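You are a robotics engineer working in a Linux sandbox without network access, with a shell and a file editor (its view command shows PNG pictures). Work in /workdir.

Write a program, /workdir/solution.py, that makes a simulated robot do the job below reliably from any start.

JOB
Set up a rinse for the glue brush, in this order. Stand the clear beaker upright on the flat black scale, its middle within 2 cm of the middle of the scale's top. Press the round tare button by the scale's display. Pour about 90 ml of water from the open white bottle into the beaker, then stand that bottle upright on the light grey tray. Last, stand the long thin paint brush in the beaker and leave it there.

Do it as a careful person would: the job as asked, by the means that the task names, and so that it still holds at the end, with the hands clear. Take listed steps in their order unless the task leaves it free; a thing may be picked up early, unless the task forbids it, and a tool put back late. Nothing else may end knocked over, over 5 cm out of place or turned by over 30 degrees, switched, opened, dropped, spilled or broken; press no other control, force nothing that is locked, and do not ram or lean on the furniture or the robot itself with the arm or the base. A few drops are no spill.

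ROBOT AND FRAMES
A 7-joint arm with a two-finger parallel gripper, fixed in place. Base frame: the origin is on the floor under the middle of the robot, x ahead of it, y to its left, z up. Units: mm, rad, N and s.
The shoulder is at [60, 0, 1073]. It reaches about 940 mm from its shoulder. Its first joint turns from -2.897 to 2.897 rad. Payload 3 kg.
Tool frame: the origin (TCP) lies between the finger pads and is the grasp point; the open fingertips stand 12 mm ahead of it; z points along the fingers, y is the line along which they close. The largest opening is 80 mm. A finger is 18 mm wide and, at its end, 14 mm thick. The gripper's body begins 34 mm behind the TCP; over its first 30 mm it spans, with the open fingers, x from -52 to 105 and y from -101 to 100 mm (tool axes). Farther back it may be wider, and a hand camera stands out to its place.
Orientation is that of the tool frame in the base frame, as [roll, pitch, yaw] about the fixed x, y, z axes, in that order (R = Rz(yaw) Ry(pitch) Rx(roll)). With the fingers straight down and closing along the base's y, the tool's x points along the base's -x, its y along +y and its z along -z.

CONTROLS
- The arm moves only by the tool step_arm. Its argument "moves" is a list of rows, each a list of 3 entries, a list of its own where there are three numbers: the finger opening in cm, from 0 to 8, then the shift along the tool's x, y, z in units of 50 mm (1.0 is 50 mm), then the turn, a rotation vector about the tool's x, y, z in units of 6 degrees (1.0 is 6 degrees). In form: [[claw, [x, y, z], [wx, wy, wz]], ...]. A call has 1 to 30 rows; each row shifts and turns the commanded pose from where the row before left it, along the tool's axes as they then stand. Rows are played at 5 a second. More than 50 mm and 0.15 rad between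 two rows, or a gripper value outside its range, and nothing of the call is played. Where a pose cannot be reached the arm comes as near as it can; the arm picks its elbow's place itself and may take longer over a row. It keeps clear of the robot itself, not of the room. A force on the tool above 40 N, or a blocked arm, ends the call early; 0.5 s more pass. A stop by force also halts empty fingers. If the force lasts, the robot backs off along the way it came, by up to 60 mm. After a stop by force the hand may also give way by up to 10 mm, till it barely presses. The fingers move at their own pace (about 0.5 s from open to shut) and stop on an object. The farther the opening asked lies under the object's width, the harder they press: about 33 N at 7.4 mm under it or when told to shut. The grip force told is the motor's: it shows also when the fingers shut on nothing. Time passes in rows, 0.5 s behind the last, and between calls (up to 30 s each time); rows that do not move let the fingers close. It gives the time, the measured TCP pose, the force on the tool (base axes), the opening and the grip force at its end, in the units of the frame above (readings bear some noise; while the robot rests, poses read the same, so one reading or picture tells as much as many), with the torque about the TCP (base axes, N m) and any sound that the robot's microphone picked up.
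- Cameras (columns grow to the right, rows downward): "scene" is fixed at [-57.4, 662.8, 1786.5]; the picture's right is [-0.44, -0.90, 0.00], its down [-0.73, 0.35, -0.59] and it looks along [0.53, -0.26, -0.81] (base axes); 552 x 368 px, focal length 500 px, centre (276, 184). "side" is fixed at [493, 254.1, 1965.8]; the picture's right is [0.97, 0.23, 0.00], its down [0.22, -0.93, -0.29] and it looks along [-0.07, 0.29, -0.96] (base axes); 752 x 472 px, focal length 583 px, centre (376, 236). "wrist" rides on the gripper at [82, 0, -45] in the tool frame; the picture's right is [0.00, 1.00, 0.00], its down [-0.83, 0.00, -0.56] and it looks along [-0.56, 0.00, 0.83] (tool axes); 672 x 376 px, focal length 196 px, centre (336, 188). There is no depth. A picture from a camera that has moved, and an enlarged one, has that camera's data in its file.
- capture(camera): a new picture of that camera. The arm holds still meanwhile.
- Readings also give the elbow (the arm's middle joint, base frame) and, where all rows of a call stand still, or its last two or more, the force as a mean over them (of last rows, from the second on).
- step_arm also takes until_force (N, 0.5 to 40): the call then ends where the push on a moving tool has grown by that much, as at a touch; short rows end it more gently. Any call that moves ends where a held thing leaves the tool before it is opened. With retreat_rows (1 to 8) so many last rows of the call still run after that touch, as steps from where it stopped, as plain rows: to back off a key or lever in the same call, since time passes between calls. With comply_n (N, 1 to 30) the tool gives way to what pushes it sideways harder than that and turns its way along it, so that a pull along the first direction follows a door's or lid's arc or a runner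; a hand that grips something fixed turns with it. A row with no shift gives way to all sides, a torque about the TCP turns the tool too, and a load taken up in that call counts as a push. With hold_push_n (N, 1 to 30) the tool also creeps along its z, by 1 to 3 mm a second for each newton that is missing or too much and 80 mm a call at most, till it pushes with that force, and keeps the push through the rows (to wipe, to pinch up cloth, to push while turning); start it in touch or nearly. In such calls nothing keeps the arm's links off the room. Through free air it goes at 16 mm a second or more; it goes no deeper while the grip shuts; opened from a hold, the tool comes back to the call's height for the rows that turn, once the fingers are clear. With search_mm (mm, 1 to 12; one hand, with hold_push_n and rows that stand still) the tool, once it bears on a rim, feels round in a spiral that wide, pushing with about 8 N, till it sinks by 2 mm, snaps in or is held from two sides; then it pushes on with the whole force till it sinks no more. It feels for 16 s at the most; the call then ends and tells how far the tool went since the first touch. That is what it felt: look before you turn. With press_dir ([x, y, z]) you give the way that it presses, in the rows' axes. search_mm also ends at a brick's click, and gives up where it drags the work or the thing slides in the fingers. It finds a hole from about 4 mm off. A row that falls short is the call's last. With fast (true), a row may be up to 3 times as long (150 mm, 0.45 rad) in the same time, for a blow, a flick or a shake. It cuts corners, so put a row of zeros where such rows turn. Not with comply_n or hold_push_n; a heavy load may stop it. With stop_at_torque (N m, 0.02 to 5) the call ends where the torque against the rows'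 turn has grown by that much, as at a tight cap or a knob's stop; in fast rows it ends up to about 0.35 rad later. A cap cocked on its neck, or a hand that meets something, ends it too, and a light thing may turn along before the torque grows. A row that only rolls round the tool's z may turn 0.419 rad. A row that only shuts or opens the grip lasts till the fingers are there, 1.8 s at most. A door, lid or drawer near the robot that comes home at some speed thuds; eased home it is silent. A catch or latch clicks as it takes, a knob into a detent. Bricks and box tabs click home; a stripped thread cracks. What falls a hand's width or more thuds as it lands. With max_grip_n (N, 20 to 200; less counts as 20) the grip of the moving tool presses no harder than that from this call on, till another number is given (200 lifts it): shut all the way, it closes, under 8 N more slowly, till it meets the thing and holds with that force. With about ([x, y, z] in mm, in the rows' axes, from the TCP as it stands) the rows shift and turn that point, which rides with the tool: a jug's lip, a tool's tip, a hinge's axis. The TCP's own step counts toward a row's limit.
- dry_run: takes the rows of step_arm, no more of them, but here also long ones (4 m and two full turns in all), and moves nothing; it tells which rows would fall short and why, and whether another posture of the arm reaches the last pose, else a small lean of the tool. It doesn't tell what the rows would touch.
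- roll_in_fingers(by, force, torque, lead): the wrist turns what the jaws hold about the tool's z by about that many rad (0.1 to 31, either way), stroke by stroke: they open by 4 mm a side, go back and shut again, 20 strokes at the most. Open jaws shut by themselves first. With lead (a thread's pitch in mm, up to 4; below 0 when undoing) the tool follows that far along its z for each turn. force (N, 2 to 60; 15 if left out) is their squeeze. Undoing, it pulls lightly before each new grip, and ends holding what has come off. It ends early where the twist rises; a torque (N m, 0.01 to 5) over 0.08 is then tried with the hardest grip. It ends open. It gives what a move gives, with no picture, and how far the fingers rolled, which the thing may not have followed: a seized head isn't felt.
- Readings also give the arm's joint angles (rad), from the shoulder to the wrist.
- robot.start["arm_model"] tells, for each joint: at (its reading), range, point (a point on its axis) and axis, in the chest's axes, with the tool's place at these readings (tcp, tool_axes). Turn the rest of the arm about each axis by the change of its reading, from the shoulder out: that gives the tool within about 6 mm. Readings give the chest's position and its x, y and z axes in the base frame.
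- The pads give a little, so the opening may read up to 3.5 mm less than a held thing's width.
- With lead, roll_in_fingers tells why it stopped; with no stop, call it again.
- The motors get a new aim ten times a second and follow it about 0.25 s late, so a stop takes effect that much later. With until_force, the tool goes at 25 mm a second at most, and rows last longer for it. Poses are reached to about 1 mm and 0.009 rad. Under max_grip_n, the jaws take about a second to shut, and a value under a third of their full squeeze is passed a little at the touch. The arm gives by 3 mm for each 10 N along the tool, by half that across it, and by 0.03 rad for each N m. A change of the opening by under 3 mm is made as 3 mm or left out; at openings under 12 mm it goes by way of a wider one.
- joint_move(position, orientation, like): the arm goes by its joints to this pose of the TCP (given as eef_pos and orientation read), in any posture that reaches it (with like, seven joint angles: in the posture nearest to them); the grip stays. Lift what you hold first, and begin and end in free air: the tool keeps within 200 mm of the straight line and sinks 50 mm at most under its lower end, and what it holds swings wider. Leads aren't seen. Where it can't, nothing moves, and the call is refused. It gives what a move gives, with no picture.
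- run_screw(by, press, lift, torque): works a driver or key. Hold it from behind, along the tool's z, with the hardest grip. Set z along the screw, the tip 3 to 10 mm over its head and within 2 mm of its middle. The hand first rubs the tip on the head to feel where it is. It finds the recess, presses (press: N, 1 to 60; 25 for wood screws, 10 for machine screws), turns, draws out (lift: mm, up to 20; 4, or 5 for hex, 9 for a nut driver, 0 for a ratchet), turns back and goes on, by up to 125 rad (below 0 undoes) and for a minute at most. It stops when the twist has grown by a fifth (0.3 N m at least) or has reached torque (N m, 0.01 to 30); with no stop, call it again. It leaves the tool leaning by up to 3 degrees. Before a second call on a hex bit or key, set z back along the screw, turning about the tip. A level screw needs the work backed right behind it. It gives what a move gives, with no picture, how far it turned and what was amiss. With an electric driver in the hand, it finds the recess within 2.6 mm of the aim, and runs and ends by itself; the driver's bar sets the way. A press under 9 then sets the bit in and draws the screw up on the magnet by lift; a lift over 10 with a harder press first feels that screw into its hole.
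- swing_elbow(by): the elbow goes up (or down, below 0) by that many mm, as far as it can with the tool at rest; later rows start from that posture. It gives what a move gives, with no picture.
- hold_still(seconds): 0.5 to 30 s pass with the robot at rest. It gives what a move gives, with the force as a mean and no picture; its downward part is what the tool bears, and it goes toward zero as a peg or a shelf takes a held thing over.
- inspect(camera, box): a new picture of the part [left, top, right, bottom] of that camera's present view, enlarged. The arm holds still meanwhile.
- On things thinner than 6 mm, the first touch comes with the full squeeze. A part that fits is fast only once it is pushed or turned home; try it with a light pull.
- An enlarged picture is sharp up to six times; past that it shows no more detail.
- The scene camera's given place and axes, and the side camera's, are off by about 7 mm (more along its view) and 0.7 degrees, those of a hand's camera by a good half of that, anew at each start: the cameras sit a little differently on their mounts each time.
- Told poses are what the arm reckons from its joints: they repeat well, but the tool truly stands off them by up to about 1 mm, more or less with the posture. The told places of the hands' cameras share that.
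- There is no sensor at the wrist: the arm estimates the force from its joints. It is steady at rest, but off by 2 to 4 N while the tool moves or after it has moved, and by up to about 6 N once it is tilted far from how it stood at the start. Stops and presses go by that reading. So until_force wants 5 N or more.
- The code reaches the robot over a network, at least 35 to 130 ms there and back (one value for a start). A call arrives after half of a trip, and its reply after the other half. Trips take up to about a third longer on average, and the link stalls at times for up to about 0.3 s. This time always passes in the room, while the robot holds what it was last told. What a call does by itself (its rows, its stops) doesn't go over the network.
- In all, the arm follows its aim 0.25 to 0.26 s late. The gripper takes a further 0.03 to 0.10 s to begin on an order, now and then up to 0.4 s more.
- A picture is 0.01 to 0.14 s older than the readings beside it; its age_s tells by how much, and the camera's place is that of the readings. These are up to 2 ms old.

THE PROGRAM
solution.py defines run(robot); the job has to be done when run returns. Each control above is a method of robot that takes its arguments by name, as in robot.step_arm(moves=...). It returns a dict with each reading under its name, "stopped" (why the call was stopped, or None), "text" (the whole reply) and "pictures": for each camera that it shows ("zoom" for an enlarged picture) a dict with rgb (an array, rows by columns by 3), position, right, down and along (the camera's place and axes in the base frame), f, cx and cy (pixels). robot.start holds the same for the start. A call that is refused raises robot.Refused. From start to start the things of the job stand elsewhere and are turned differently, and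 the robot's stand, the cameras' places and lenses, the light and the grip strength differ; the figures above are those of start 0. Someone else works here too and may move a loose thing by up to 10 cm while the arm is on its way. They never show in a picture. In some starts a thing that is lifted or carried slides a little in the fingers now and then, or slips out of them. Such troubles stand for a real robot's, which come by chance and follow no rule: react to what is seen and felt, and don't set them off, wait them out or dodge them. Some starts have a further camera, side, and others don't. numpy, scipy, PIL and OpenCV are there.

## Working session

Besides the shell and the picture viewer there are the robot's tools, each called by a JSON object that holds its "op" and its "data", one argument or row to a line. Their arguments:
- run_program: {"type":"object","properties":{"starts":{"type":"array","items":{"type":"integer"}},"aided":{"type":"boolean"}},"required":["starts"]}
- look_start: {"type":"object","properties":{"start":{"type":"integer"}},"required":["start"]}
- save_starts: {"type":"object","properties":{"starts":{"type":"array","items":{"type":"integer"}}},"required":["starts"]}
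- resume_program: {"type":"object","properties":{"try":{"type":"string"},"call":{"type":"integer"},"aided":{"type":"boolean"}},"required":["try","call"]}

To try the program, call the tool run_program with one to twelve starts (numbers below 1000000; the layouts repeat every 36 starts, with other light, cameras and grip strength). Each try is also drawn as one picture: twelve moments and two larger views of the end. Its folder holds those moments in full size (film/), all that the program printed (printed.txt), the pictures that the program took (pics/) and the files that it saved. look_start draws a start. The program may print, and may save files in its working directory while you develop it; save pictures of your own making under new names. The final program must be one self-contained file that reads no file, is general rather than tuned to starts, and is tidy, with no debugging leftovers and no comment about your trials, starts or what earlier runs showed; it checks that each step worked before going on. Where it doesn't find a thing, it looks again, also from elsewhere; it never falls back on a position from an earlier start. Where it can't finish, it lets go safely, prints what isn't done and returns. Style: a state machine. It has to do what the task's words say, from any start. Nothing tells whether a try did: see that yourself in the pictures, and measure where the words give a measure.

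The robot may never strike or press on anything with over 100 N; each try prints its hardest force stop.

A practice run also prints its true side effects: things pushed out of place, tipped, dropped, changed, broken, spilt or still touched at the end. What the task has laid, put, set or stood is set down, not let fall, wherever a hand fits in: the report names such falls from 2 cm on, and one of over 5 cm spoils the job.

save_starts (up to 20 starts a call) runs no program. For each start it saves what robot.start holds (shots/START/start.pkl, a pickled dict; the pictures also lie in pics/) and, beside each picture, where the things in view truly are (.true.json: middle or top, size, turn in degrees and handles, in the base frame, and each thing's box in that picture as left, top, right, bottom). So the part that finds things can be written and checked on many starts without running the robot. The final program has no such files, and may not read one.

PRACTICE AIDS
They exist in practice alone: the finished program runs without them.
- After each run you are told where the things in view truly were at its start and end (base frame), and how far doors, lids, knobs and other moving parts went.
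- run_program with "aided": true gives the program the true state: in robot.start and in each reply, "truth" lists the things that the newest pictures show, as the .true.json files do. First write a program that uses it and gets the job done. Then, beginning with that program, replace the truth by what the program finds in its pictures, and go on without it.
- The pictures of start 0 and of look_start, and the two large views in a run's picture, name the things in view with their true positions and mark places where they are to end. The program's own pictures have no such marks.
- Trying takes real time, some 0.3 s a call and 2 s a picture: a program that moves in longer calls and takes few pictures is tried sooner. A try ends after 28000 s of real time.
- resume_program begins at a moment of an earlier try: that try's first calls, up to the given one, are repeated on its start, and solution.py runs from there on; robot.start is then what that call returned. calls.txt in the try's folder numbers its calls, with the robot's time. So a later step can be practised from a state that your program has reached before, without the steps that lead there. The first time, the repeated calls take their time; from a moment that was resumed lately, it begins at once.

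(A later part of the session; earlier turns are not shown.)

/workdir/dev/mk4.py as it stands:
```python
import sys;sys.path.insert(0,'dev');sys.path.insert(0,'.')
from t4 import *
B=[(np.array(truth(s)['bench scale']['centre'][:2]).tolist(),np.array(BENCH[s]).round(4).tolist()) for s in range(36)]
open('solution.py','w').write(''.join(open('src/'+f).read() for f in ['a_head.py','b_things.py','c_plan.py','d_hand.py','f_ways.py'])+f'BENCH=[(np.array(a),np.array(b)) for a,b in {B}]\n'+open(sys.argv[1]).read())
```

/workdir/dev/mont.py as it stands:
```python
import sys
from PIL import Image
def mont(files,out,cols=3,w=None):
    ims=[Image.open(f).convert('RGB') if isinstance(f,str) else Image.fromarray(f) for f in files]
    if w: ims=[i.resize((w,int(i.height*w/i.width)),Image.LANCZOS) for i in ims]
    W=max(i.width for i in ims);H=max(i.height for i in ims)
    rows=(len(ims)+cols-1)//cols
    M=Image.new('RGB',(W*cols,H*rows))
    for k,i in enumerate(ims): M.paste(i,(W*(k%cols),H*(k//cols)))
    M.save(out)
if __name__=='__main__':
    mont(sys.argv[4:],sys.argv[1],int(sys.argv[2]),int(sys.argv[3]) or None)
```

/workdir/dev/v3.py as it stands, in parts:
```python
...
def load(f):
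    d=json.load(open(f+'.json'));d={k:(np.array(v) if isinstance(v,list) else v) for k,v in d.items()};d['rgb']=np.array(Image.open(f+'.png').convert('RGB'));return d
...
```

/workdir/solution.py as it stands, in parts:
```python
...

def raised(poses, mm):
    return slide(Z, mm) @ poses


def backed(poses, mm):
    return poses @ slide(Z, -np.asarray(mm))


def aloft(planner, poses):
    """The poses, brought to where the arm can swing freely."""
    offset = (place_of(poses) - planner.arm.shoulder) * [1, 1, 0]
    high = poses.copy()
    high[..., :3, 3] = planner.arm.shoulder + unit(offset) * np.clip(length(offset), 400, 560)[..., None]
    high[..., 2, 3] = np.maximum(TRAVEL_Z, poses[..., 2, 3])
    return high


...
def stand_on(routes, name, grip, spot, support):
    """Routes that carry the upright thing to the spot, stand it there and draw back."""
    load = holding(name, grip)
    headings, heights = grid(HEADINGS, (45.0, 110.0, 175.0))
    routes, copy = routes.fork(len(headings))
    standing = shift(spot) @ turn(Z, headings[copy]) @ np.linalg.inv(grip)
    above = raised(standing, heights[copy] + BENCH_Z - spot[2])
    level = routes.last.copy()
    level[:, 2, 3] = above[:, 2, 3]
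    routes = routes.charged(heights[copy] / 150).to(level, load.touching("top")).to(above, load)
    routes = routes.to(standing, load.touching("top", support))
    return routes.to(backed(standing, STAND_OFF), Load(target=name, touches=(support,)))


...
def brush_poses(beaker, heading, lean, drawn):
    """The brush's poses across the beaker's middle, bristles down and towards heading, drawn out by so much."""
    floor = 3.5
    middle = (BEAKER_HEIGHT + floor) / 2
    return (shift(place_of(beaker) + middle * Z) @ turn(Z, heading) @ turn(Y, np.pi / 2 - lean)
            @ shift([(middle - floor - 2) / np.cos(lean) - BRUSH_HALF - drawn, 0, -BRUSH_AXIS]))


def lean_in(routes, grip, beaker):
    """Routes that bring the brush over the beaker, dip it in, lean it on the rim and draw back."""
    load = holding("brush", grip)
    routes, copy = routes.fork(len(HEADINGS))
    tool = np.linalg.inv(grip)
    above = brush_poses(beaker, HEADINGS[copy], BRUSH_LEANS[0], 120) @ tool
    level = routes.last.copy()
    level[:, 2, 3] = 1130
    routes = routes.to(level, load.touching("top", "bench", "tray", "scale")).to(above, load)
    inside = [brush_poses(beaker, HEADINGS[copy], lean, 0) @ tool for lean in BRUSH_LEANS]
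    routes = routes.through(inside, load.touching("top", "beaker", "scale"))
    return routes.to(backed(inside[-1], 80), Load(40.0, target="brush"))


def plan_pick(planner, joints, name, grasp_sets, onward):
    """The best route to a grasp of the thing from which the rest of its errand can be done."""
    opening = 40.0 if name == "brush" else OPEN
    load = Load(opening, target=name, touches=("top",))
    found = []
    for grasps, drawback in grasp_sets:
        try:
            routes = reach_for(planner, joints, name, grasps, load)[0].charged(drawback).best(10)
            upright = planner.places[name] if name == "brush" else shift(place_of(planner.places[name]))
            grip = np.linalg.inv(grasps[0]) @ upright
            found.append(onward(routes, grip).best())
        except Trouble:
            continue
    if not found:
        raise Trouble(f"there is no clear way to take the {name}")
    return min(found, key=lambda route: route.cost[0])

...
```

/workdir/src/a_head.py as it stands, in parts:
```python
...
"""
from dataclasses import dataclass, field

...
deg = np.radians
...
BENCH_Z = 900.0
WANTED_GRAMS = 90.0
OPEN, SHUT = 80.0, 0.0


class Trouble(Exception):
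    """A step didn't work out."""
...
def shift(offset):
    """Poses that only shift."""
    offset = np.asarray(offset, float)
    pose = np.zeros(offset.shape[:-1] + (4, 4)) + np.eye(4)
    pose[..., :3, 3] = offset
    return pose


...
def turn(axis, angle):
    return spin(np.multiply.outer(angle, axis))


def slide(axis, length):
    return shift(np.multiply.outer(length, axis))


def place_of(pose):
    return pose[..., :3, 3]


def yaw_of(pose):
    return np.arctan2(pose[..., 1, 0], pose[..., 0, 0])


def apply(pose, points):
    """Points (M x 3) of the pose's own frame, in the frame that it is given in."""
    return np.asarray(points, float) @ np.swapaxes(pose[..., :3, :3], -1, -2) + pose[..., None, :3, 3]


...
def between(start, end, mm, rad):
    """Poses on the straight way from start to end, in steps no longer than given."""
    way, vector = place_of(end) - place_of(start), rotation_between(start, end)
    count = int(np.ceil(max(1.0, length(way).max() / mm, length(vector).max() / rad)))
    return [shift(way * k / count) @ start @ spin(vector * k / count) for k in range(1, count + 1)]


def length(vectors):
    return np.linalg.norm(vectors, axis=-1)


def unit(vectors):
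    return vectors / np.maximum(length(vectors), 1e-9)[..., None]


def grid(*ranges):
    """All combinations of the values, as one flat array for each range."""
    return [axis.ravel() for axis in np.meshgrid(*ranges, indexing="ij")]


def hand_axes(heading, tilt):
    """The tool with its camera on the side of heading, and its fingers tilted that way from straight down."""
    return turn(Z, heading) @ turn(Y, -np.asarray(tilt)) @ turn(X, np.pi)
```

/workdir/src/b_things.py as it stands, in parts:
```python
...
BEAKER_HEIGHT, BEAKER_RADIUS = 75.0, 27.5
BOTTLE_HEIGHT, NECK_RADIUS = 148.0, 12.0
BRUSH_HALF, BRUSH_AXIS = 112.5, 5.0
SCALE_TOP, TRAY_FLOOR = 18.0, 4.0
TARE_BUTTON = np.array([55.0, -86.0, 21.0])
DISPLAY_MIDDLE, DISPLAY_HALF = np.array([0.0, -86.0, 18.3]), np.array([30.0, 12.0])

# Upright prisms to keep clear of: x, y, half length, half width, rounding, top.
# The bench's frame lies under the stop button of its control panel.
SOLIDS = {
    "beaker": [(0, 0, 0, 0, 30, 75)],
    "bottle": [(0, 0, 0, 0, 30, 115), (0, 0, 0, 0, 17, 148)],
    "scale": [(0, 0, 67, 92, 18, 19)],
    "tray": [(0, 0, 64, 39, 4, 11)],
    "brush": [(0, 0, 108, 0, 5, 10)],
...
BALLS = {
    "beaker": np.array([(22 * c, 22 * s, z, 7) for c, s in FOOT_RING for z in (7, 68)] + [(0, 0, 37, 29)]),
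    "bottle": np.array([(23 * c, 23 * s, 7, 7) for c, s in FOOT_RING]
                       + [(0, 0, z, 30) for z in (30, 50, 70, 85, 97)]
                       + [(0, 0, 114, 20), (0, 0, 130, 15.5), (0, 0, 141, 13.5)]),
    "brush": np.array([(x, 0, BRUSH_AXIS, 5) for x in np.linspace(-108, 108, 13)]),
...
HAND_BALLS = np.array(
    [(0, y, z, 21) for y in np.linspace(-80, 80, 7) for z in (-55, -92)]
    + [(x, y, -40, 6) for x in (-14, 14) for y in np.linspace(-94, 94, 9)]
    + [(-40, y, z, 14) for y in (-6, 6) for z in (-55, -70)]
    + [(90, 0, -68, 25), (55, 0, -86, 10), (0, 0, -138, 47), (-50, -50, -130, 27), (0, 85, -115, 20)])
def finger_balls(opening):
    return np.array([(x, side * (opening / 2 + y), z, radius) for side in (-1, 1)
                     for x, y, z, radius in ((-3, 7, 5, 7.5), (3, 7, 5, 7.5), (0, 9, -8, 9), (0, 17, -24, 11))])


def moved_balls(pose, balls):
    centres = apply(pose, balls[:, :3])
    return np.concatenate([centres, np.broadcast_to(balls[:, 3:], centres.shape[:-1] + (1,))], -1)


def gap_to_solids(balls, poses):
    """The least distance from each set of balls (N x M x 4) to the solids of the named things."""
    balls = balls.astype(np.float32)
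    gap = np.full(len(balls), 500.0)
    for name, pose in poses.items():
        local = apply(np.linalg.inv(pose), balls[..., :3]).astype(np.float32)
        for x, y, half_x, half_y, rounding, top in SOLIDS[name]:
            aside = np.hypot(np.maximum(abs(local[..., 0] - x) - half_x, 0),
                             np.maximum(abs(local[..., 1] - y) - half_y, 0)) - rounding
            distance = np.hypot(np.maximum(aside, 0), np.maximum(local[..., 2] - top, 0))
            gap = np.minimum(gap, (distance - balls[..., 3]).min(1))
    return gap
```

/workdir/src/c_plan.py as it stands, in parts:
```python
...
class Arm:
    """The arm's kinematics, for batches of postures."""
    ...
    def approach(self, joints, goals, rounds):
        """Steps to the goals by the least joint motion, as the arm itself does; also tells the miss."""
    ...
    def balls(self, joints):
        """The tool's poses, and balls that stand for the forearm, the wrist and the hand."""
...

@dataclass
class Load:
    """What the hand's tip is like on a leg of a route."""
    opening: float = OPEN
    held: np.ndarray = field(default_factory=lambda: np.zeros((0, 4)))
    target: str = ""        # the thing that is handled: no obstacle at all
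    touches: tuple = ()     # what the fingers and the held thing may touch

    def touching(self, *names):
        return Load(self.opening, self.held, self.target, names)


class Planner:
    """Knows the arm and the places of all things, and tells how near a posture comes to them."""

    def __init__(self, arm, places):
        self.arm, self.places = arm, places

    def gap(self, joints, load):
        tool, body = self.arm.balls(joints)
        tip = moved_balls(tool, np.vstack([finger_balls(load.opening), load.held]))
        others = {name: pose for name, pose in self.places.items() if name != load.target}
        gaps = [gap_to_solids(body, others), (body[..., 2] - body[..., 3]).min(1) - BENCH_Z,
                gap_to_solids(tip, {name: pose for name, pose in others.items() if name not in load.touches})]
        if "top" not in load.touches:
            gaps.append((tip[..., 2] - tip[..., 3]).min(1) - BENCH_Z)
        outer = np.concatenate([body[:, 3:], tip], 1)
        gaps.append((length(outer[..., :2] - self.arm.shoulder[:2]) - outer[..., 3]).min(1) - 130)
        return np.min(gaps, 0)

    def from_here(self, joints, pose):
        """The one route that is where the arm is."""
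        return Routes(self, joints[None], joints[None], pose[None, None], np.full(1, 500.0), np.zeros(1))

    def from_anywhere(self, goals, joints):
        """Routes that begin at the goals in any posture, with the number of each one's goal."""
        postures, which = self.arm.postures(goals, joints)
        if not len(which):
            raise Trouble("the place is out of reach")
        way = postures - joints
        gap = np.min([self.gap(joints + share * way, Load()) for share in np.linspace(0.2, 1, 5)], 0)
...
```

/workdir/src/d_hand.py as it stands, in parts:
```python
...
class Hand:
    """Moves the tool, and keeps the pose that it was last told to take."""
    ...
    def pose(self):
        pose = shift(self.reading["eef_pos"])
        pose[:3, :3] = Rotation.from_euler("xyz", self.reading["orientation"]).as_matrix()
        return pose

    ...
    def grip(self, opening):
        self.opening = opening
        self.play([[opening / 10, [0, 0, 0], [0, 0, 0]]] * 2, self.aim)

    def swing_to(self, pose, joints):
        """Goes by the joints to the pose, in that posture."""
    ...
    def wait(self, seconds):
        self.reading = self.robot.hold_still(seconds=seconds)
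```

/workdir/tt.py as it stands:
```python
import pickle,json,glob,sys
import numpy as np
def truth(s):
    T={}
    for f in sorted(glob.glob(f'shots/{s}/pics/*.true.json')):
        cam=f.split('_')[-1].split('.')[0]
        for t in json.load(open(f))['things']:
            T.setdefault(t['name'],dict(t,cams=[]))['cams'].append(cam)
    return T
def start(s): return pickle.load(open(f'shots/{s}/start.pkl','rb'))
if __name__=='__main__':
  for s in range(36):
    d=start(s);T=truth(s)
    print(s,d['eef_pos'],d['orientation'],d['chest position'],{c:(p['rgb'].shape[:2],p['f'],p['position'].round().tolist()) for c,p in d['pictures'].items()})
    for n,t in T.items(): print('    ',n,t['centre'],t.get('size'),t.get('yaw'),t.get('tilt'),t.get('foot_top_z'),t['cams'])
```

```bash
cd /workdir; python - <<'E'
s=open('src/c_plan.py').read()
i=s.index('@dataclass\nclass Load:')
s=s[:i]+'''@dataclass
class Leg:
    """What the hand does on one leg of a route."""
    opening: float
    target: str = ""        # the thing that is handled: no obstacle at all
    carried: bool = False
    touches: tuple = ()     # what the fingers and the carried thing may touch

    def touching(self, *names):
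        return replace(self, touches=names)


class Planner:
    """Knows the arm and the places of all things, and tells how near the one comes to the others."""

    def __init__(self, arm, places):
        self.arm, self.places = arm, places

    def gap(self, tools, body, leg, grips=None):
        """The least clearance of the body's balls, the fingers and what they carry."""
        tip = moved_balls(tools, finger_balls(leg.opening))
        if leg.carried:
            tip = np.concatenate([tip, moved_balls(tools @ grips, BALLS[leg.target])], 1)
        others = {name: pose for name, pose in self.places.items() if name != leg.target}
        gaps = [gap_to_solids(body, others), (body[..., 2] - body[..., 3]).min(1) - BENCH_Z,
                gap_to_solids(tip, {name: pose for name, pose in others.items() if name not in leg.touches})]
        if "top" not in leg.touches:
            gaps.append((tip[..., 2] - tip[..., 3]).min(1) - BENCH_Z)
        outer = np.concatenate([body[:, -len(HAND_BALLS):], tip], 1)
        gaps.append((length(outer[..., :2] - self.arm.shoulder[:2]) - outer[..., 3]).min(1) - COLUMN_RADIUS)
        return np.min(gaps, 0)

    def from_here(self, joints, pose, grip=np.eye(4)):
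        """The one route that is where the arm is."""
        return Routes(self, joints[None], joints[None], pose[None, None], grip[None], np.full(1, FAR), np.zeros(1))

    def from_anywhere(self, goals, joints):
        """Routes that begin at the goals in any posture, with the number of each one's goal."""
        postures, which = self.arm.postures(goals, joints)
        if not len(which):
            raise Trouble("the place is out of reach")
        way = postures - joints
        gap = np.min([self.gap(*self.arm.balls(joints + share * way), Leg(OPEN))
                      for share in np.linspace(0.2, 1, 5)], 0)
        effort = 0.3 * abs(way).max(1) + 0.08 * abs(way).sum(1)
        return Routes(self, postures, postures, goals[which, None], goals[which], gap - 15, effort), which


@dataclass
class Routes:
    """A batch of motions through their waypoints, played on the model, with what each one costs."""
    planner: Planner
    first: np.ndarray       # the joints at the first waypoint
    joints: np.ndarray      # and at the last
    poses: np.ndarray
    grips: np.ndarray       # the carried thing's pose in the tool's frame
    gap: np.ndarray         # the least clearance on the way
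    effort: np.ndarray

    def __len__(self):
        return len(self.joints)

    def __getitem__(self, which):
        return Routes(self.planner, self.first[which], self.joints[which], self.poses[which],
                      self.grips[which], self.gap[which], self.effort[which])

    @property
    def last(self):
        return self.poses[:, -1]

    @property
    def cost(self):
        tightness = 40 / np.maximum(self.gap, 1) + 0.02 * np.maximum(40 - self.gap, 0)
        return np.where(self.gap > 1, self.effort + tightness, np.inf)

    def best(self, count=1):
        order = np.argsort(self.cost)[:count]
        order = order[np.isfinite(self.cost[order])]
        if not len(order):
            raise Trouble("no clear way was found")
        return self[order]

    def fork(self, *ranges):
        """A copy of each route for each combination of the values, and the values of each copy."""
        which, *values = grid(np.arange(len(self)), *ranges)
        return self[which], *values

    def charged(self, effort):
        return replace(self, effort=self.effort + effort)

    def to(self, goals, leg):
        """The routes, led on straight to the goals."""
        arm = self.planner.arm
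        joints, gap, effort = self.joints.copy(), self.gap.copy(), self.effort.copy()
        steps = between(self.last, goals, 30, 0.2)
        for poses in steps:
            live = np.isfinite(effort) & (gap > 1)
            if not live.any():
                break
            reached, miss = arm.approach(joints[live], poses[live], 3)
            stride, room = abs(reached - joints[live]).max(1), arm.room(reached)
            strain = 8 * np.maximum(0.35 - room, 0) ** 2 + 2 * np.maximum(0.8 - reached[:, 3], 0)
            fails = (miss > 0.01) | (stride > 0.45) | (room < 0.05)
            effort[live] += np.where(fails, np.inf, 0.25 * stride + strain / len(steps))
            gap[live] = np.minimum(gap[live], self.planner.gap(*arm.balls(reached), leg, self.grips[live]))
            joints[live] = reached
        poses = np.concatenate([self.poses, steps[-1][:, None]], 1)
        return replace(self, joints=joints, poses=poses, gap=gap, effort=effort)

    def carry(self, places, leg):
        """The routes, led on so that the carried thing goes through these poses."""
        routes = self
        for place in places:
            routes = routes.to(place @ np.linalg.inv(self.grips), leg)
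        return routes

    def level(self, heights, leg):
        """The routes, led straight up or down till the carried thing's frame is at these heights."""
        return self.to(raised(self.last, heights - place_of(self.last @ self.grips)[:, 2]), leg)
'''
open('src/c_plan.py','w').write(s)
s=open('src/a_head.py').read()
s=s.replace('from dataclasses import dataclass, field','from dataclasses import dataclass, replace')
s=s.replace('''def place_of(pose):''','''def raised(poses, mm):
    return slide(Z, mm) @ poses


def backed(poses, mm):
    return poses @ slide(Z, -np.asarray(mm))


def place_of(pose):''')
s=s.replace("OPEN, SHUT = 80.0, 0.0\n","OPEN, SHUT = 80.0, 0.0\nFAR = 500.0\n")
open('src/a_head.py','w').write(s)
s=open('src/b_things.py').read()
s=s.replace("np.full(len(balls), 500.0)","np.full(len(balls), FAR)").replace("SCALE_TOP, TRAY_FLOOR = 18.0, 4.0\n","SCALE_TOP, TRAY_FLOOR = 18.0, 7.0\nCOLUMN_RADIUS = 130.0\n")
s=s.replace('''
# Upright prisms''','''
# The opening that takes a thing, and its width between the fingers.
OPENINGS = {"beaker": 76.0, "bottle": OPEN, "brush": 40.0}
WIDTHS = {"beaker": 58.0, "bottle": 58.0, "brush": 6.0}

# Upright prisms''')
open('src/b_things.py','w').write(s)
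E
cat > src/f_ways.py <<'E'

# ---------------------------------------------------------- ways to do each step

TRAVEL_Z = 1210.0
HEADINGS = deg(np.arange(0, 360, 10))
STAND_OFF = 110.0
POUR_TILTS = deg([0, 25, 50, 65, 80, 106])
LIP_HEIGHTS = [115, 100, 58, 32, 20, 22]    # over the beaker's rim, at these tilts
LIP_SHORT = [80, 45, 12, 7, 6, 4]           # of the beaker's middle; the stream arcs forward
BRUSH_LEANS = deg([18, 28])                 # going in, and as it is let go


def aloft(planner, poses):
    """The poses, brought to where the arm can swing freely."""
    offset = (place_of(poses) - planner.arm.shoulder) * [1, 1, 0]
    high = poses.copy()
    high[..., :3, 3] = planner.arm.shoulder + unit(offset) * np.clip(length(offset), 400, 560)[..., None]
    high[..., 2, 3] = np.maximum(TRAVEL_Z, poses[..., 2, 3])
    return high


def carrying(name):
    return Leg(WIDTHS[name], name, carried=True)


def beaker_grasps(beaker):
    """Grasps round the beaker under its rim, with the drawback of each."""
    headings, tilts = grid(HEADINGS, deg([0, 15, -15, 30, -30, 42, -42]))
    depths = np.minimum(34 / np.cos(tilts) - 29 * np.tan(abs(tilts)) - 6, 22)
    return shift(place_of(beaker)) @ slide(Z, BEAKER_HEIGHT - depths) @ hand_axes(headings, tilts), abs(tilts)


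def bottle_grasps(bottle):
    """Slanting grasps under the shoulder, from which the hand camera looks into the mouth."""
    return backed(shift(place_of(bottle) + 83 * Z) @ hand_axes(HEADINGS, deg(60)), 5.5), 0 * HEADINGS


def brush_grasps(brush):
    """Grasps across the handle, best with the fingers slanting towards the bristles and the camera over them."""
    headings, tilts = grid([0, np.pi], deg([25, 10, -5, -20]))
    heights = 1 + 12 * np.cos(tilts) + 9 * abs(np.sin(tilts))
    grasps = brush @ slide(X, -25 - 8 * abs(np.sin(tilts))) @ slide(Z, heights) @ hand_axes(headings, tilts)
    return grasps, headings / 2 + abs(tilts * np.cos(headings) - deg(25))


def reach_for(planner, joints, grasps, drawbacks, leg):
    """Routes from aloft, by way of a stand-off, to the grasps that leave room for the hand."""
    roomy = planner.gap(grasps, moved_balls(grasps, HAND_BALLS), leg) > 1
    if not roomy.any():
        raise Trouble(f"there is no room for the hand at the {leg.target}")
    grasps, drawbacks = grasps[roomy], drawbacks[roomy]
    routes, which = planner.from_anywhere(aloft(planner, backed(grasps, STAND_OFF)), joints)
    routes, copy, upward = *routes.fork([0, 1])[:1], *grid(which, [0, 1])
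    near = raised(backed(grasps[copy], STAND_OFF * (1 - upward)), STAND_OFF * upward)
    routes = routes.charged(drawbacks[copy] + 0.3 * upward).to(near, Leg(leg.opening)).to(grasps[copy], leg)
    return replace(routes, grips=np.linalg.inv(routes.last) @ planner.places[leg.target])


def stand_on(routes, name, spot, support):
    """Routes that carry the upright thing to the spot, stand it there and draw back."""
    leg = carrying(name)
    routes, headings, heights = routes.fork(HEADINGS[::2], BENCH_Z + np.array([40.0, 100.0, 170.0]))
    standing = shift(spot) @ turn(Z, headings)
    routes = routes.charged((heights - BENCH_Z) / 100).level(heights, leg.touching("top", "scale", "tray"))
    routes = routes.carry([raised(standing, heights - spot[2])], leg).carry([standing], leg.touching("top", support))
    return routes.to(backed(routes.last, STAND_OFF), Leg(OPENINGS[name], name, touches=(support,)))


def pour_poses(beaker, heading, tilt):
    """The poses of the bottle, tilted towards heading with its lip over the beaker."""
    lip = [-np.interp(tilt, POUR_TILTS, LIP_SHORT), 0, BEAKER_HEIGHT + np.interp(tilt, POUR_TILTS, LIP_HEIGHTS)]
    return (shift(place_of(beaker)) @ turn(Z, heading) @ shift(lip) @ turn(Y, tilt)
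            @ shift([-NECK_RADIUS, 0, -BOTTLE_HEIGHT]))


def facing_away(grips):
    """The grips of a round thing, with the thing's x turned to where the fingers point."""
    ahead = grips[..., 2, :3]
    return grips @ turn(Z, np.arctan2(ahead[..., 1], ahead[..., 0]))


def pour_from(routes, scale, beaker):
    """Routes that carry the bottle to the beaker and can tilt it there, best over the display's side."""
    leg = carrying("bottle")
    routes, headings = replace(routes, grips=facing_away(routes.grips)).fork(HEADINGS)
    poses = [pour_poses(beaker, headings, tilt) for tilt in POUR_TILTS]
    routes = routes.charged(0.5 * (1 - np.sin(headings - yaw_of(scale))))
    routes = routes.level(poses[0][:, 2, 3], leg.touching("top", "scale", "tray")).carry(poses[:1], leg)
    tilted = routes.carry(poses[1:], leg.touching("beaker"))
    return replace(routes, gap=tilted.gap, effort=tilted.effort)


def brush_poses(beaker, heading, lean, drawn):
    """The brush's poses across the beaker's middle, bristles down and towards heading, drawn out by so much."""
    floor = 3.5
    middle = (BEAKER_HEIGHT + floor) / 2
    return (shift(place_of(beaker) + middle * Z) @ turn(Z, heading) @ turn(Y, np.pi / 2 - lean)
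            @ shift([(middle - floor - 2) / np.cos(lean) - BRUSH_HALF - drawn, 0, -BRUSH_AXIS]))


def lean_in(routes, beaker):
    """Routes that bring the brush over the beaker, dip it in, lean it on the rim and draw back."""
    leg = carrying("brush")
    routes, headings = routes.fork(HEADINGS)
    routes = routes.level(BENCH_Z + 200, leg.touching("top", "bench", "tray", "scale"))
    routes = routes.carry([brush_poses(beaker, headings, BRUSH_LEANS[0], 110)], leg)
    inside = [brush_poses(beaker, headings, lean, 0) for lean in BRUSH_LEANS]
    routes = routes.carry(inside, leg.touching("top", "beaker", "scale"))
    return routes.to(backed(routes.last, 80), Leg(OPENINGS["brush"], "brush"))


def plan_pick(planner, joints, name, grasps, errand):
    """The best route to a grasp of the thing from which its errand can be done."""
    leg = Leg(OPENINGS[name], name, touches=("top",))
    routes = reach_for(planner, joints, *grasps(planner.places[name]), leg).best(120)
    for batch in (slice(0, 12), slice(12, 48), slice(48, 120)):
        errands = errand(routes[batch]) if len(routes[batch]) else routes[batch]
        if np.isfinite(errands.cost).any():
            return errands.best()
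    raise Trouble(f"there is no clear way to take the {name}")
E
cat > dev/t4.py <<'E'
import sys,time;sys.path.insert(0,'dev');sys.path.insert(0,'.')
exec(''.join(open('src/'+f).read() for f in ['a_head.py','b_things.py','c_plan.py','f_ways.py']))
from tt import truth,start
import pickle,os
np.set_printoptions(precision=1,suppress=True,linewidth=200)
NM={'beaker':'beaker','scale':'bench scale','bottle':'rinse water bottle','tray':'parts tray','brush':'small paint brush'}
BENCH=pickle.load(open('dev/bench.pkl','rb'))
def places(s):
    s%=36;T=truth(s);P={k:shift([*T[n]['centre'][:2],900])@turn(Z,deg(T[n]['yaw'])) for k,n in NM.items()}
    P['bench']=np.array(BENCH[s]);return P
def hd(T): return f"h{np.degrees(np.arctan2(T[0,1],-T[1,1])):.0f} t{np.degrees(np.arctan2(T[2,0],-T[2,2])):.0f}"
if __name__=='__main__':
  for s in map(int,sys.argv[1:]) if len(sys.argv)>1 else range(36):
    st=start(s);P=places(s);pl=Planner(Arm(st),P);q=np.array(st['joint angles']);out=[]
    spot=place_of(P['scale'])+18*Z;tray=place_of(P['tray'])+7*Z
    def bot(r):
        r=pour_from(r,P['scale'],P['beaker'])
        return stand_on(r.best(8),'bottle',tray,'tray') if np.isfinite(r.cost).any() else r
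    for name,gs,on,dest in [('beaker',beaker_grasps,lambda r:stand_on(r,'beaker',spot,'scale'),spot),('bottle',bottle_grasps,bot,tray),('brush',brush_grasps,lambda r:lean_in(r,P['beaker']),None)]:
        t=time.time()
        try:
            r=plan_pick(pl,q,name,gs,on);k=6 if name=='bottle' else 4
            out.append(f"{name} c{r.cost[0]:.1f} gap{r.gap[0]:.0f} {hd(r.poses[0,2])}>{hd(r.poses[0,4])} z{(r.poses[0,k]@r.grips[0])[2,3]-900:.0f} {time.time()-t:.0f}s");q=r.first[0]
        except Trouble as e: out.append(f'{name} FAIL {e}')
        if dest is not None: P[name]=shift(dest)
    print(s,' | '.join(out),flush=True)
E
export OMP_NUM_THREADS=1 OPENBLAS_NUM_THREADS=1; (python dev/t4.py $(seq 0 17) > /tmp/a.txt &  python dev/t4.py $(seq 18 35) > /tmp/b.txt; wait); cat /tmp/a.txt /tmp/b.txt
```

```text
0 beaker c12.1 gap5 h-10 t30>h-45 t30 z100 1s | bottle c4.5 gap19 h-40 t60>h-30 t60 z40 2s | brush c3.2 gap34 h147 t25>h-130 t-47 z234 1s
1 beaker c3.3 gap40 h160 t-15>h142 t-15 z100 2s | bottle c6.1 gap19 h130 t60>h120 t60 z170 2s | brush c3.1 gap34 h150 t25>h-100 t-47 z234 1s
2 beaker c2.6 gap60 h-170 t0>h147 t0 z100 3s | bottle c9.1 gap7 h160 t60>h-30 t60 z100 2s | brush c2.8 gap34 h-52 t25>h-80 t-47 z234 1s
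3 beaker c4.8 gap18 h170 t0>h136 t-0 z100 2s | bottle c5.7 gap19 h170 t60>h100 t60 z100 2s | brush c3.2 gap34 h154 t25>h-60 t-47 z234 1s
4 beaker c2.8 gap48 h-130 t-15>h-156 t-15 z100 3s | bottle c4.7 gap19 h-50 t60>h-30 t60 z40 2s | brush c2.5 gap34 h-0 t25>h-80 t-47 z234 1s
5 beaker c6.8 gap10 h-110 t-30>h-116 t-30 z40 2s | bottle c4.6 gap19 h-20 t60>h-20 t60 z40 1s | brush c2.9 gap33 h59 t25>h-80 t-47 z234 1s
6 beaker c4.1 gap34 h160 t-15>h169 t-15 z170 2s | bottle c6.0 gap19 h110 t60>h100 t60 z170 1s | brush c3.1 gap34 h-45 t25>h-90 t-47 z234 1s
7 beaker c2.8 gap55 h-130 t-15>h-170 t-15 z100 2s | bottle c4.5 gap19 h130 t60>h90 t60 z40 2s | brush c4.3 gap16 h-125 t25>h140 t-47 z234 1s
8 beaker c4.0 gap34 h80 t42>h70 t42 z100 1s | bottle c5.2 gap19 h150 t60>h90 t60 z100 1s | brush c3.0 gap34 h-75 t25>h-90 t-47 z234 1s
9 beaker c2.8 gap74 h-150 t0>h162 t0 z100 2s | bottle c11.8 gap5 h-80 t60>h-50 t60 z100 1s | brush c3.9 gap27 h180 t25>h-70 t-47 z234 1s
10 beaker c2.6 gap60 h-90 t0>h-110 t-0 z100 3s | bottle c5.1 gap19 h-50 t60>h-40 t60 z40 2s | brush c2.7 gap33 h-41 t25>h150 t-47 z234 1s
11 beaker c2.5 gap72 h-120 t0>h-162 t0 z100 4s | bottle c4.9 gap19 h-60 t60>h-30 t60 z40 1s | brush c3.7 gap34 h101 t25>h-70 t-47 z234 1s
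12 beaker c3.3 gap32 h160 t-15>h153 t-15 z100 2s | bottle c5.9 gap19 h110 t60>h100 t60 z170 1s | brush c3.3 gap32 h-48 t25>h-90 t-47 z234 1s
13 beaker FAIL there is no clear way to take the beaker | bottle c7.1 gap10 h140 t60>h90 t60 z100 1s | brush c3.2 gap26 h-145 t25>h130 t-47 z234 1s
14 beaker c7.1 gap12 h-10 t30>h-46 t30 z100 1s | bottle c5.6 gap19 h-40 t60>h-50 t60 z100 1s | brush c5.1 gap21 h139 t25>h-60 t-47 z234 1s
15 beaker c2.8 gap56 h140 t-15>h160 t-15 z100 2s | bottle c4.5 gap19 h100 t60>h90 t60 z40 1s | brush c3.9 gap34 h64 t25>h-60 t-47 z234 1s
16 beaker c2.8 gap50 h-170 t0>h-171 t-0 z100 2s | bottle c6.0 gap19 h160 t60>h110 t60 z170 1s | brush c2.7 gap27 h-165 t25>h140 t-47 z234 1s
17 beaker FAIL there is no clear way to take the beaker | bottle c5.4 gap18 h110 t60>h90 t60 z100 1s | brush c4.5 gap17 h-118 t10>h140 t-62 z234 1s
18 beaker c4.0 gap24 h-170 t0>h155 t0 z100 3s | bottle c5.1 gap19 h160 t60>h-40 t60 z40 2s | brush c5.4 gap13 h-124 t10>h100 t-62 z234 2s
19 beaker c5.9 gap10 h-140 t-15>h-162 t-15 z40 3s | bottle c5.1 gap15 h120 t60>h90 t60 z40 2s | brush c3.0 gap33 h-160 t25>h150 t-47 z234 1s
20 beaker c3.0 gap39 h170 t-15>h168 t-15 z100 3s | bottle c6.3 gap19 h90 t60>h100 t60 z170 1s | brush c3.0 gap34 h119 t25>h-120 t-47 z234 1s
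21 beaker c2.9 gap42 h-170 t0>h138 t0 z100 4s | bottle c6.0 gap19 h140 t60>h110 t60 z170 2s | brush c6.4 gap10 h-45 t25>h-50 t-47 z234 0s
22 beaker c2.7 gap61 h140 t-15>h141 t-15 z100 3s | bottle c6.0 gap19 h100 t60>h100 t60 z170 2s | brush c2.9 gap34 h147 t25>h-100 t-47 z234 1s
23 beaker c5.8 gap11 h-70 t0>h-139 t0 z40 2s | bottle c4.9 gap19 h-60 t60>h-50 t60 z40 1s | brush c3.3 gap24 h-42 t10>h-90 t-62 z234 1s
24 beaker c3.2 gap55 h120 t42>h88 t42 z100 1s | bottle c5.1 gap19 h170 t60>h-20 t60 z40 2s | brush c4.9 gap34 h-53 t-5>h130 t67 z234 1s
25 beaker c2.3 gap75 h-170 t0>h-129 t-0 z100 3s | bottle c5.2 gap19 h-60 t60>h-70 t60 z40 2s | brush c3.4 gap24 h-90 t10>h-130 t-62 z234 1s
26 beaker c2.7 gap45 h-150 t0>h-175 t0 z100 3s | bottle c4.8 gap19 h-60 t60>h-30 t60 z40 2s | brush c2.9 gap34 h174 t25>h150 t-47 z234 1s
27 beaker c5.2 gap22 h-150 t-15>h-156 t-15 z170 2s | bottle c7.7 gap10 h150 t60>h110 t60 z100 1s | brush c3.6 gap24 h169 t10>h-130 t-62 z234 1s
28 beaker c15.7 gap4 h-40 t15>h-79 t15 z170 1s | bottle c4.5 gap19 h-40 t60>h-10 t60 z40 2s | brush c2.8 gap34 h64 t25>h-50 t-47 z234 1s
29 beaker c3.2 gap44 h150 t-15>h134 t-15 z100 2s | bottle c5.5 gap18 h90 t60>h90 t60 z100 2s | brush c5.3 gap12 h-149 t25>h140 t-47 z234 1s
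30 beaker c7.1 gap9 h80 t42>h71 t42 z40 1s | bottle c5.7 gap15 h90 t60>h100 t60 z100 2s | brush c6.1 gap20 h135 t10>h90 t82 z234 1s
31 beaker c2.8 gap42 h-100 t0>h-140 t0 z100 3s | bottle c4.4 gap19 h-60 t60>h-30 t60 z40 2s | brush c4.6 gap24 h120 t25>h-90 t-47 z234 1s
32 beaker c4.7 gap19 h-140 t-15>h-162 t-15 z100 3s | bottle c6.3 gap19 h-70 t60>h-60 t60 z100 2s | brush c3.7 gap24 h-134 t10>h-100 t-62 z234 1s
33 beaker FAIL there is no clear way to take the beaker | bottle c6.1 gap19 h100 t60>h100 t60 z170 2s | brush c2.5 gap34 h117 t25>h160 t-47 z234 1s
34 beaker c3.6 gap34 h-130 t0>h-160 t0 z100 3s | bottle c5.0 gap19 h-50 t60>h-40 t60 z40 1s | brush c2.6 gap34 h7 t25>h-80 t-47 z234 1s
35 beaker c4.7 gap17 h-170 t0>h136 t0 z100 2s | bottle c5.4 gap19 h160 t60>h-30 t60 z40 1s | brush c3.1 gap27 h133 t25>h150 t-47 z234 1s
```

```bash
cd /workdir; cat > dev/t9.py <<'E'
from t4 import *
for s in map(int,sys.argv[1:]):
    st=start(s);P=places(s);pl=Planner(Arm(st),P);q=np.array(st['joint angles'])
    b=apply(np.linalg.inv(P['bench']),[place_of(P['beaker'])])[0];sh=apply(np.linalg.inv(P['bench']),[pl.arm.shoulder])[0]
    G,d=beaker_grasps(P['beaker']);leg=Leg(76.,'beaker',touches=('top',))
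    g=pl.gap(G,moved_balls(G,HAND_BALLS),leg);J,w=pl.arm.postures(G,q)
    gg=pl.gap(*pl.arm.balls(J),leg);o=np.argsort(-gg)[:6]
    print(s,b,sh,length((b-sh)[:2]).round(),'hand',[(hd(G[i]),int(g[i])) for i in np.argsort(-g)[:4]],'\n   reach',[(hd(G[w[i]]),int(gg[i]),round(J[i,3],2)) for i in o])
E
python dev/t9.py 0 13 14 17 28 30 33 | sed 's/np.float64//g'; python dev/mont.py /tmp/m.png 2 0 shots/13/pics/000_side.png shots/17/pics/000_side.png shots/33/pics/000_side.png shots/28/pics/000_side.png
```

```text
0 [92.3 64.7  0. ] [ 337.7 -705.4  173. ] 808.0 hand [('h-30 t15', 15), ('h-30 t30', 12), ('h-20 t30', 10), ('h140 t-15', 10)] 
   reach [('h-10 t30', 4, (0.88)), ('h-10 t30', 4, (0.95)), ('h-10 t30', 4, (0.92)), ('h-10 t30', 4, (0.95)), ('h-10 t30', 4, (0.94)), ('h-10 t15', 1, (0.77))]
13 [195.2  54.1   0. ] [ 237.8 -705.5  173.1] 761.0 hand [('h-140 t-42', 14), ('h-140 t-15', 14), ('h40 t30', 14), ('h-140 t-30', 14)] 
   reach [('h-140 t-42', 14, (1.69)), ('h-140 t-15', 14, (1.46)), ('h-140 t-15', 14, (1.46)), ('h-140 t-15', 14, (1.45)), ('h-140 t-15', 14, (1.49)), ('h-140 t-15', 14, (1.48))]
14 [106.4  72.3   0. ] [ 337.5 -655.3  173.1] 763.0 hand [('h-10 t30', 12), ('h-0 t30', 12), ('h-20 t15', 10), ('h-20 t30', 9)] 
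   reach [('h-10 t30', 12, (1.33)), ('h-10 t30', 12, (1.31)), ('h-10 t30', 12, (1.26)), ('h-10 t30', 12, (1.29)), ('h-10 t30', 12, (1.32)), ('h-10 t30', 12, (1.33))]
17 [262.2  63.1   0. ] [ 287.6 -655.3  173. ] 719.0 hand [('h70 t42', 21), ('h-110 t-42', 21), ('h-110 t-30', 20), ('h70 t30', 20)] 
   reach [('h-110 t-42', 21, (1.92)), ('h-110 t-42', 21, (1.97)), ('h-110 t-42', 21, (1.85)), ('h-110 t-42', 21, (1.9)), ('h-110 t-42', 21, (1.94)), ('h-110 t-42', 21, (1.96))]
28 [90.2 90.5  0. ] [ 337.6 -605.4  173.2] 739.0 hand [('h-30 t30', 12), ('h-40 t15', 11), ('h-40 t30', 10), ('h-20 t30', 8)] 
   reach [('h-30 t30', 12, (1.2)), ('h-30 t30', 12, (1.18)), ('h-30 t30', 12, (1.21)), ('h-30 t30', 12, (1.21)), ('h-30 t30', 12, (1.15)), ('h-40 t15', 11, (1.18))]
30 [289.8  69.4   0. ] [ 287.6 -655.3  172.9] 725.0 hand [('h70 t42', 15), ('h-110 t-42', 15), ('h-110 t-30', 14), ('h70 t30', 14)] 
   reach [('h70 t42', 15, (1.95)), ('h70 t42', 15, (1.88)), ('h70 t42', 15, (1.85)), ('h70 t42', 15, (1.82)), ('h-110 t-42', 15, (1.91)), ('h-110 t-42', 15, (1.82))]
33 [172.2  51.3   0. ] [ 337.6 -705.3  172.9] 774.0 hand [('h20 t30', 26), ('h-160 t-30', 26), ('h20 t42', 25), ('h-160 t-15', 25)] 
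   reach [('h-160 t-30', 26, (1.57)), ('h-160 t-30', 26, (1.54)), ('h-160 t-30', 26, (1.48)), ('h-160 t-30', 26, (1.52)), ('h-160 t-30', 26, (1.57)), ('h-160 t-30', 26, (1.55))]
```

View /tmp/m.png

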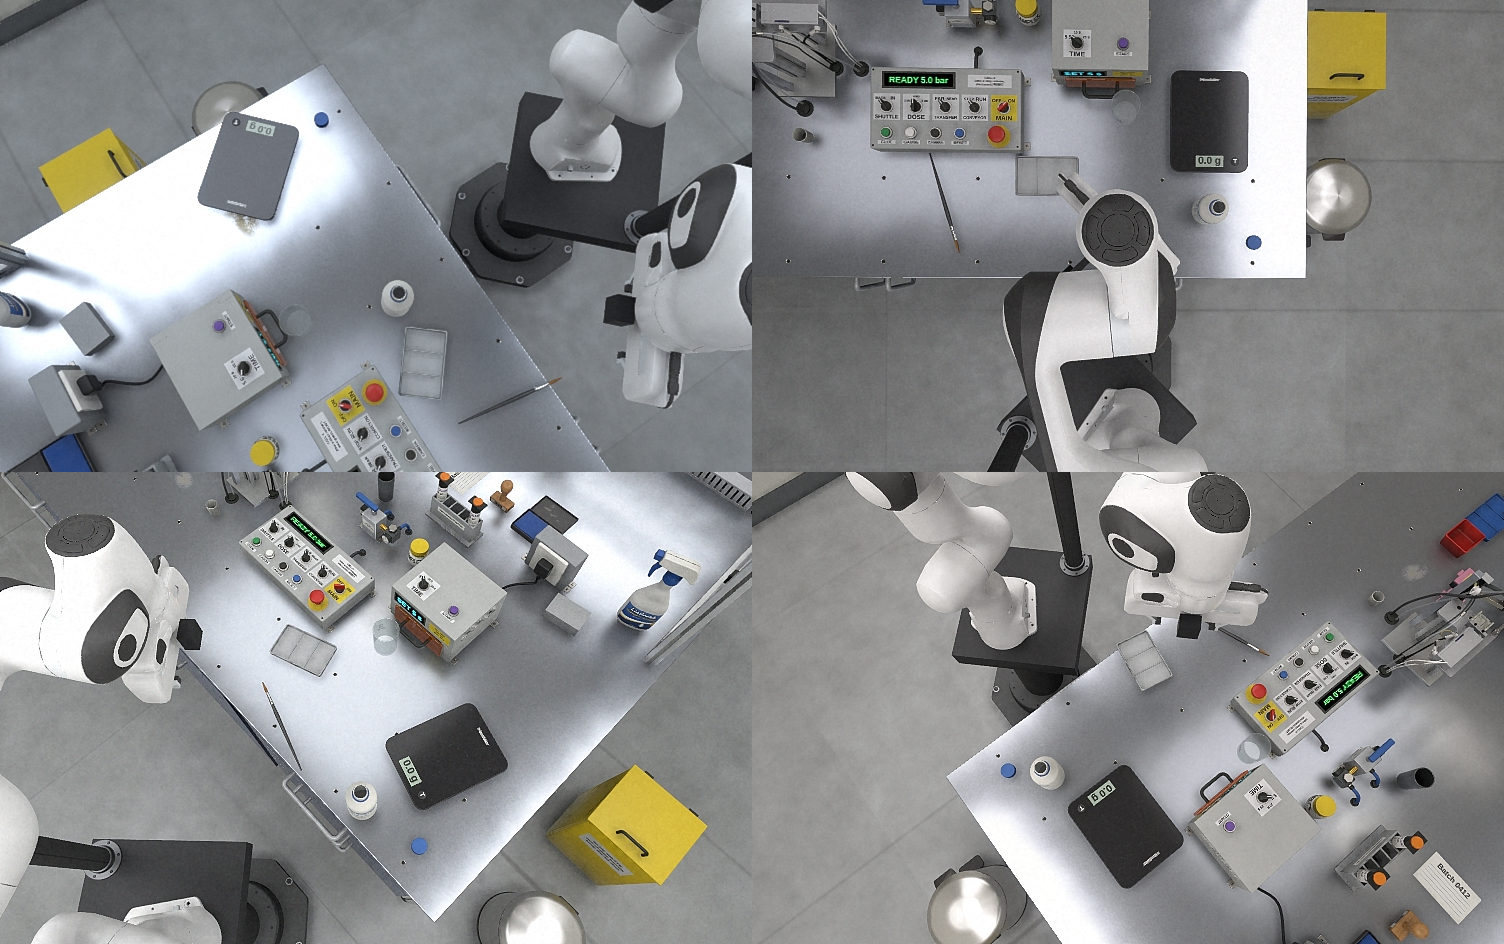

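```bash
cd /workdir; python - <<'E'
s=open('src/f_ways.py').read()
s=s.replace('np.array([40.0, 100.0, 170.0])','np.array([40.0, 70.0, 105.0, 170.0])')
s=s.replace('leg.touching("top", "scale", "tray")','leg.touching(*SOLIDS, "top")').replace('leg.touching("top", "bench", "tray", "scale")','leg.touching(*SOLIDS, "top")')
open('src/f_ways.py','w').write(s)
E
python dev/t4.py 13 17 33
cat > dev/e6.py <<'E'

import pickle
NM={'beaker':'beaker','scale':'bench scale','bottle':'rinse water bottle','tray':'parts tray','brush':'small paint brush'}
ROUNDS=[[(-25,0,15,560),(0,75,20,560),(25,-20,5,560)],[(18,-75,20,580),(0,0,15,620),(-18,75,10,580)]]
def run(robot):
    st=robot.start;hand=Hand(robot);T={t['name']:t for t in st['truth']};pl=Planner(Arm(st),{})
    p=st['pictures']['scene'];W=p['position']+p['along']*(900-p['position'][2])/p['along'][2]
    out={'start':st,'views':[]}
    for rd in ROUNDS:
        a0=np.arctan2(W[1],W[0]-60)
        for da,dh,t,rho in rd:
            a=a0+deg(da);G=shift([60+rho*np.cos(a),rho*np.sin(a),1225])@hand_axes(a+np.pi+deg(dh),deg(t))
            r=pl.from_anywhere(G[None],hand.joints)[0].best();hand.swing_to(G,r.first[0]);hand.wait(.5)
            c=robot.capture(camera='wrist');T.update({t['name']:t for t in c['truth']})
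            out['views'].append((c['pictures']['wrist'],hand.pose,hand.reading['t']))
        W=np.mean([T[n]['centre'] for n in NM.values() if n in T],0)
    out['T']=T;pickle.dump(out,open('out.pkl','wb'))
E
python dev/mk4.py dev/e6.py
```

```text
13 beaker c5.4 gap14 h-140 t-15>h180 t-15 z70 2s | bottle c5.5 gap19 h-10 t60>h-50 t60 z40 2s | brush c3.8 gap26 h-145 t25>h130 t-47 z234 1s
17 beaker c4.6 gap20 h-110 t-30>h-116 t-30 z70 2s | bottle c4.8 gap19 h-40 t60>h-30 t60 z40 2s | brush c4.7 gap17 h-118 t10>h140 t-62 z234 1s
33 beaker c3.9 gap22 h-160 t-15>h157 t-15 z70 2s | bottle c6.1 gap15 h100 t60>h90 t60 z105 2s | brush c2.6 gap34 h117 t25>h160 t-47 z234 1s
```

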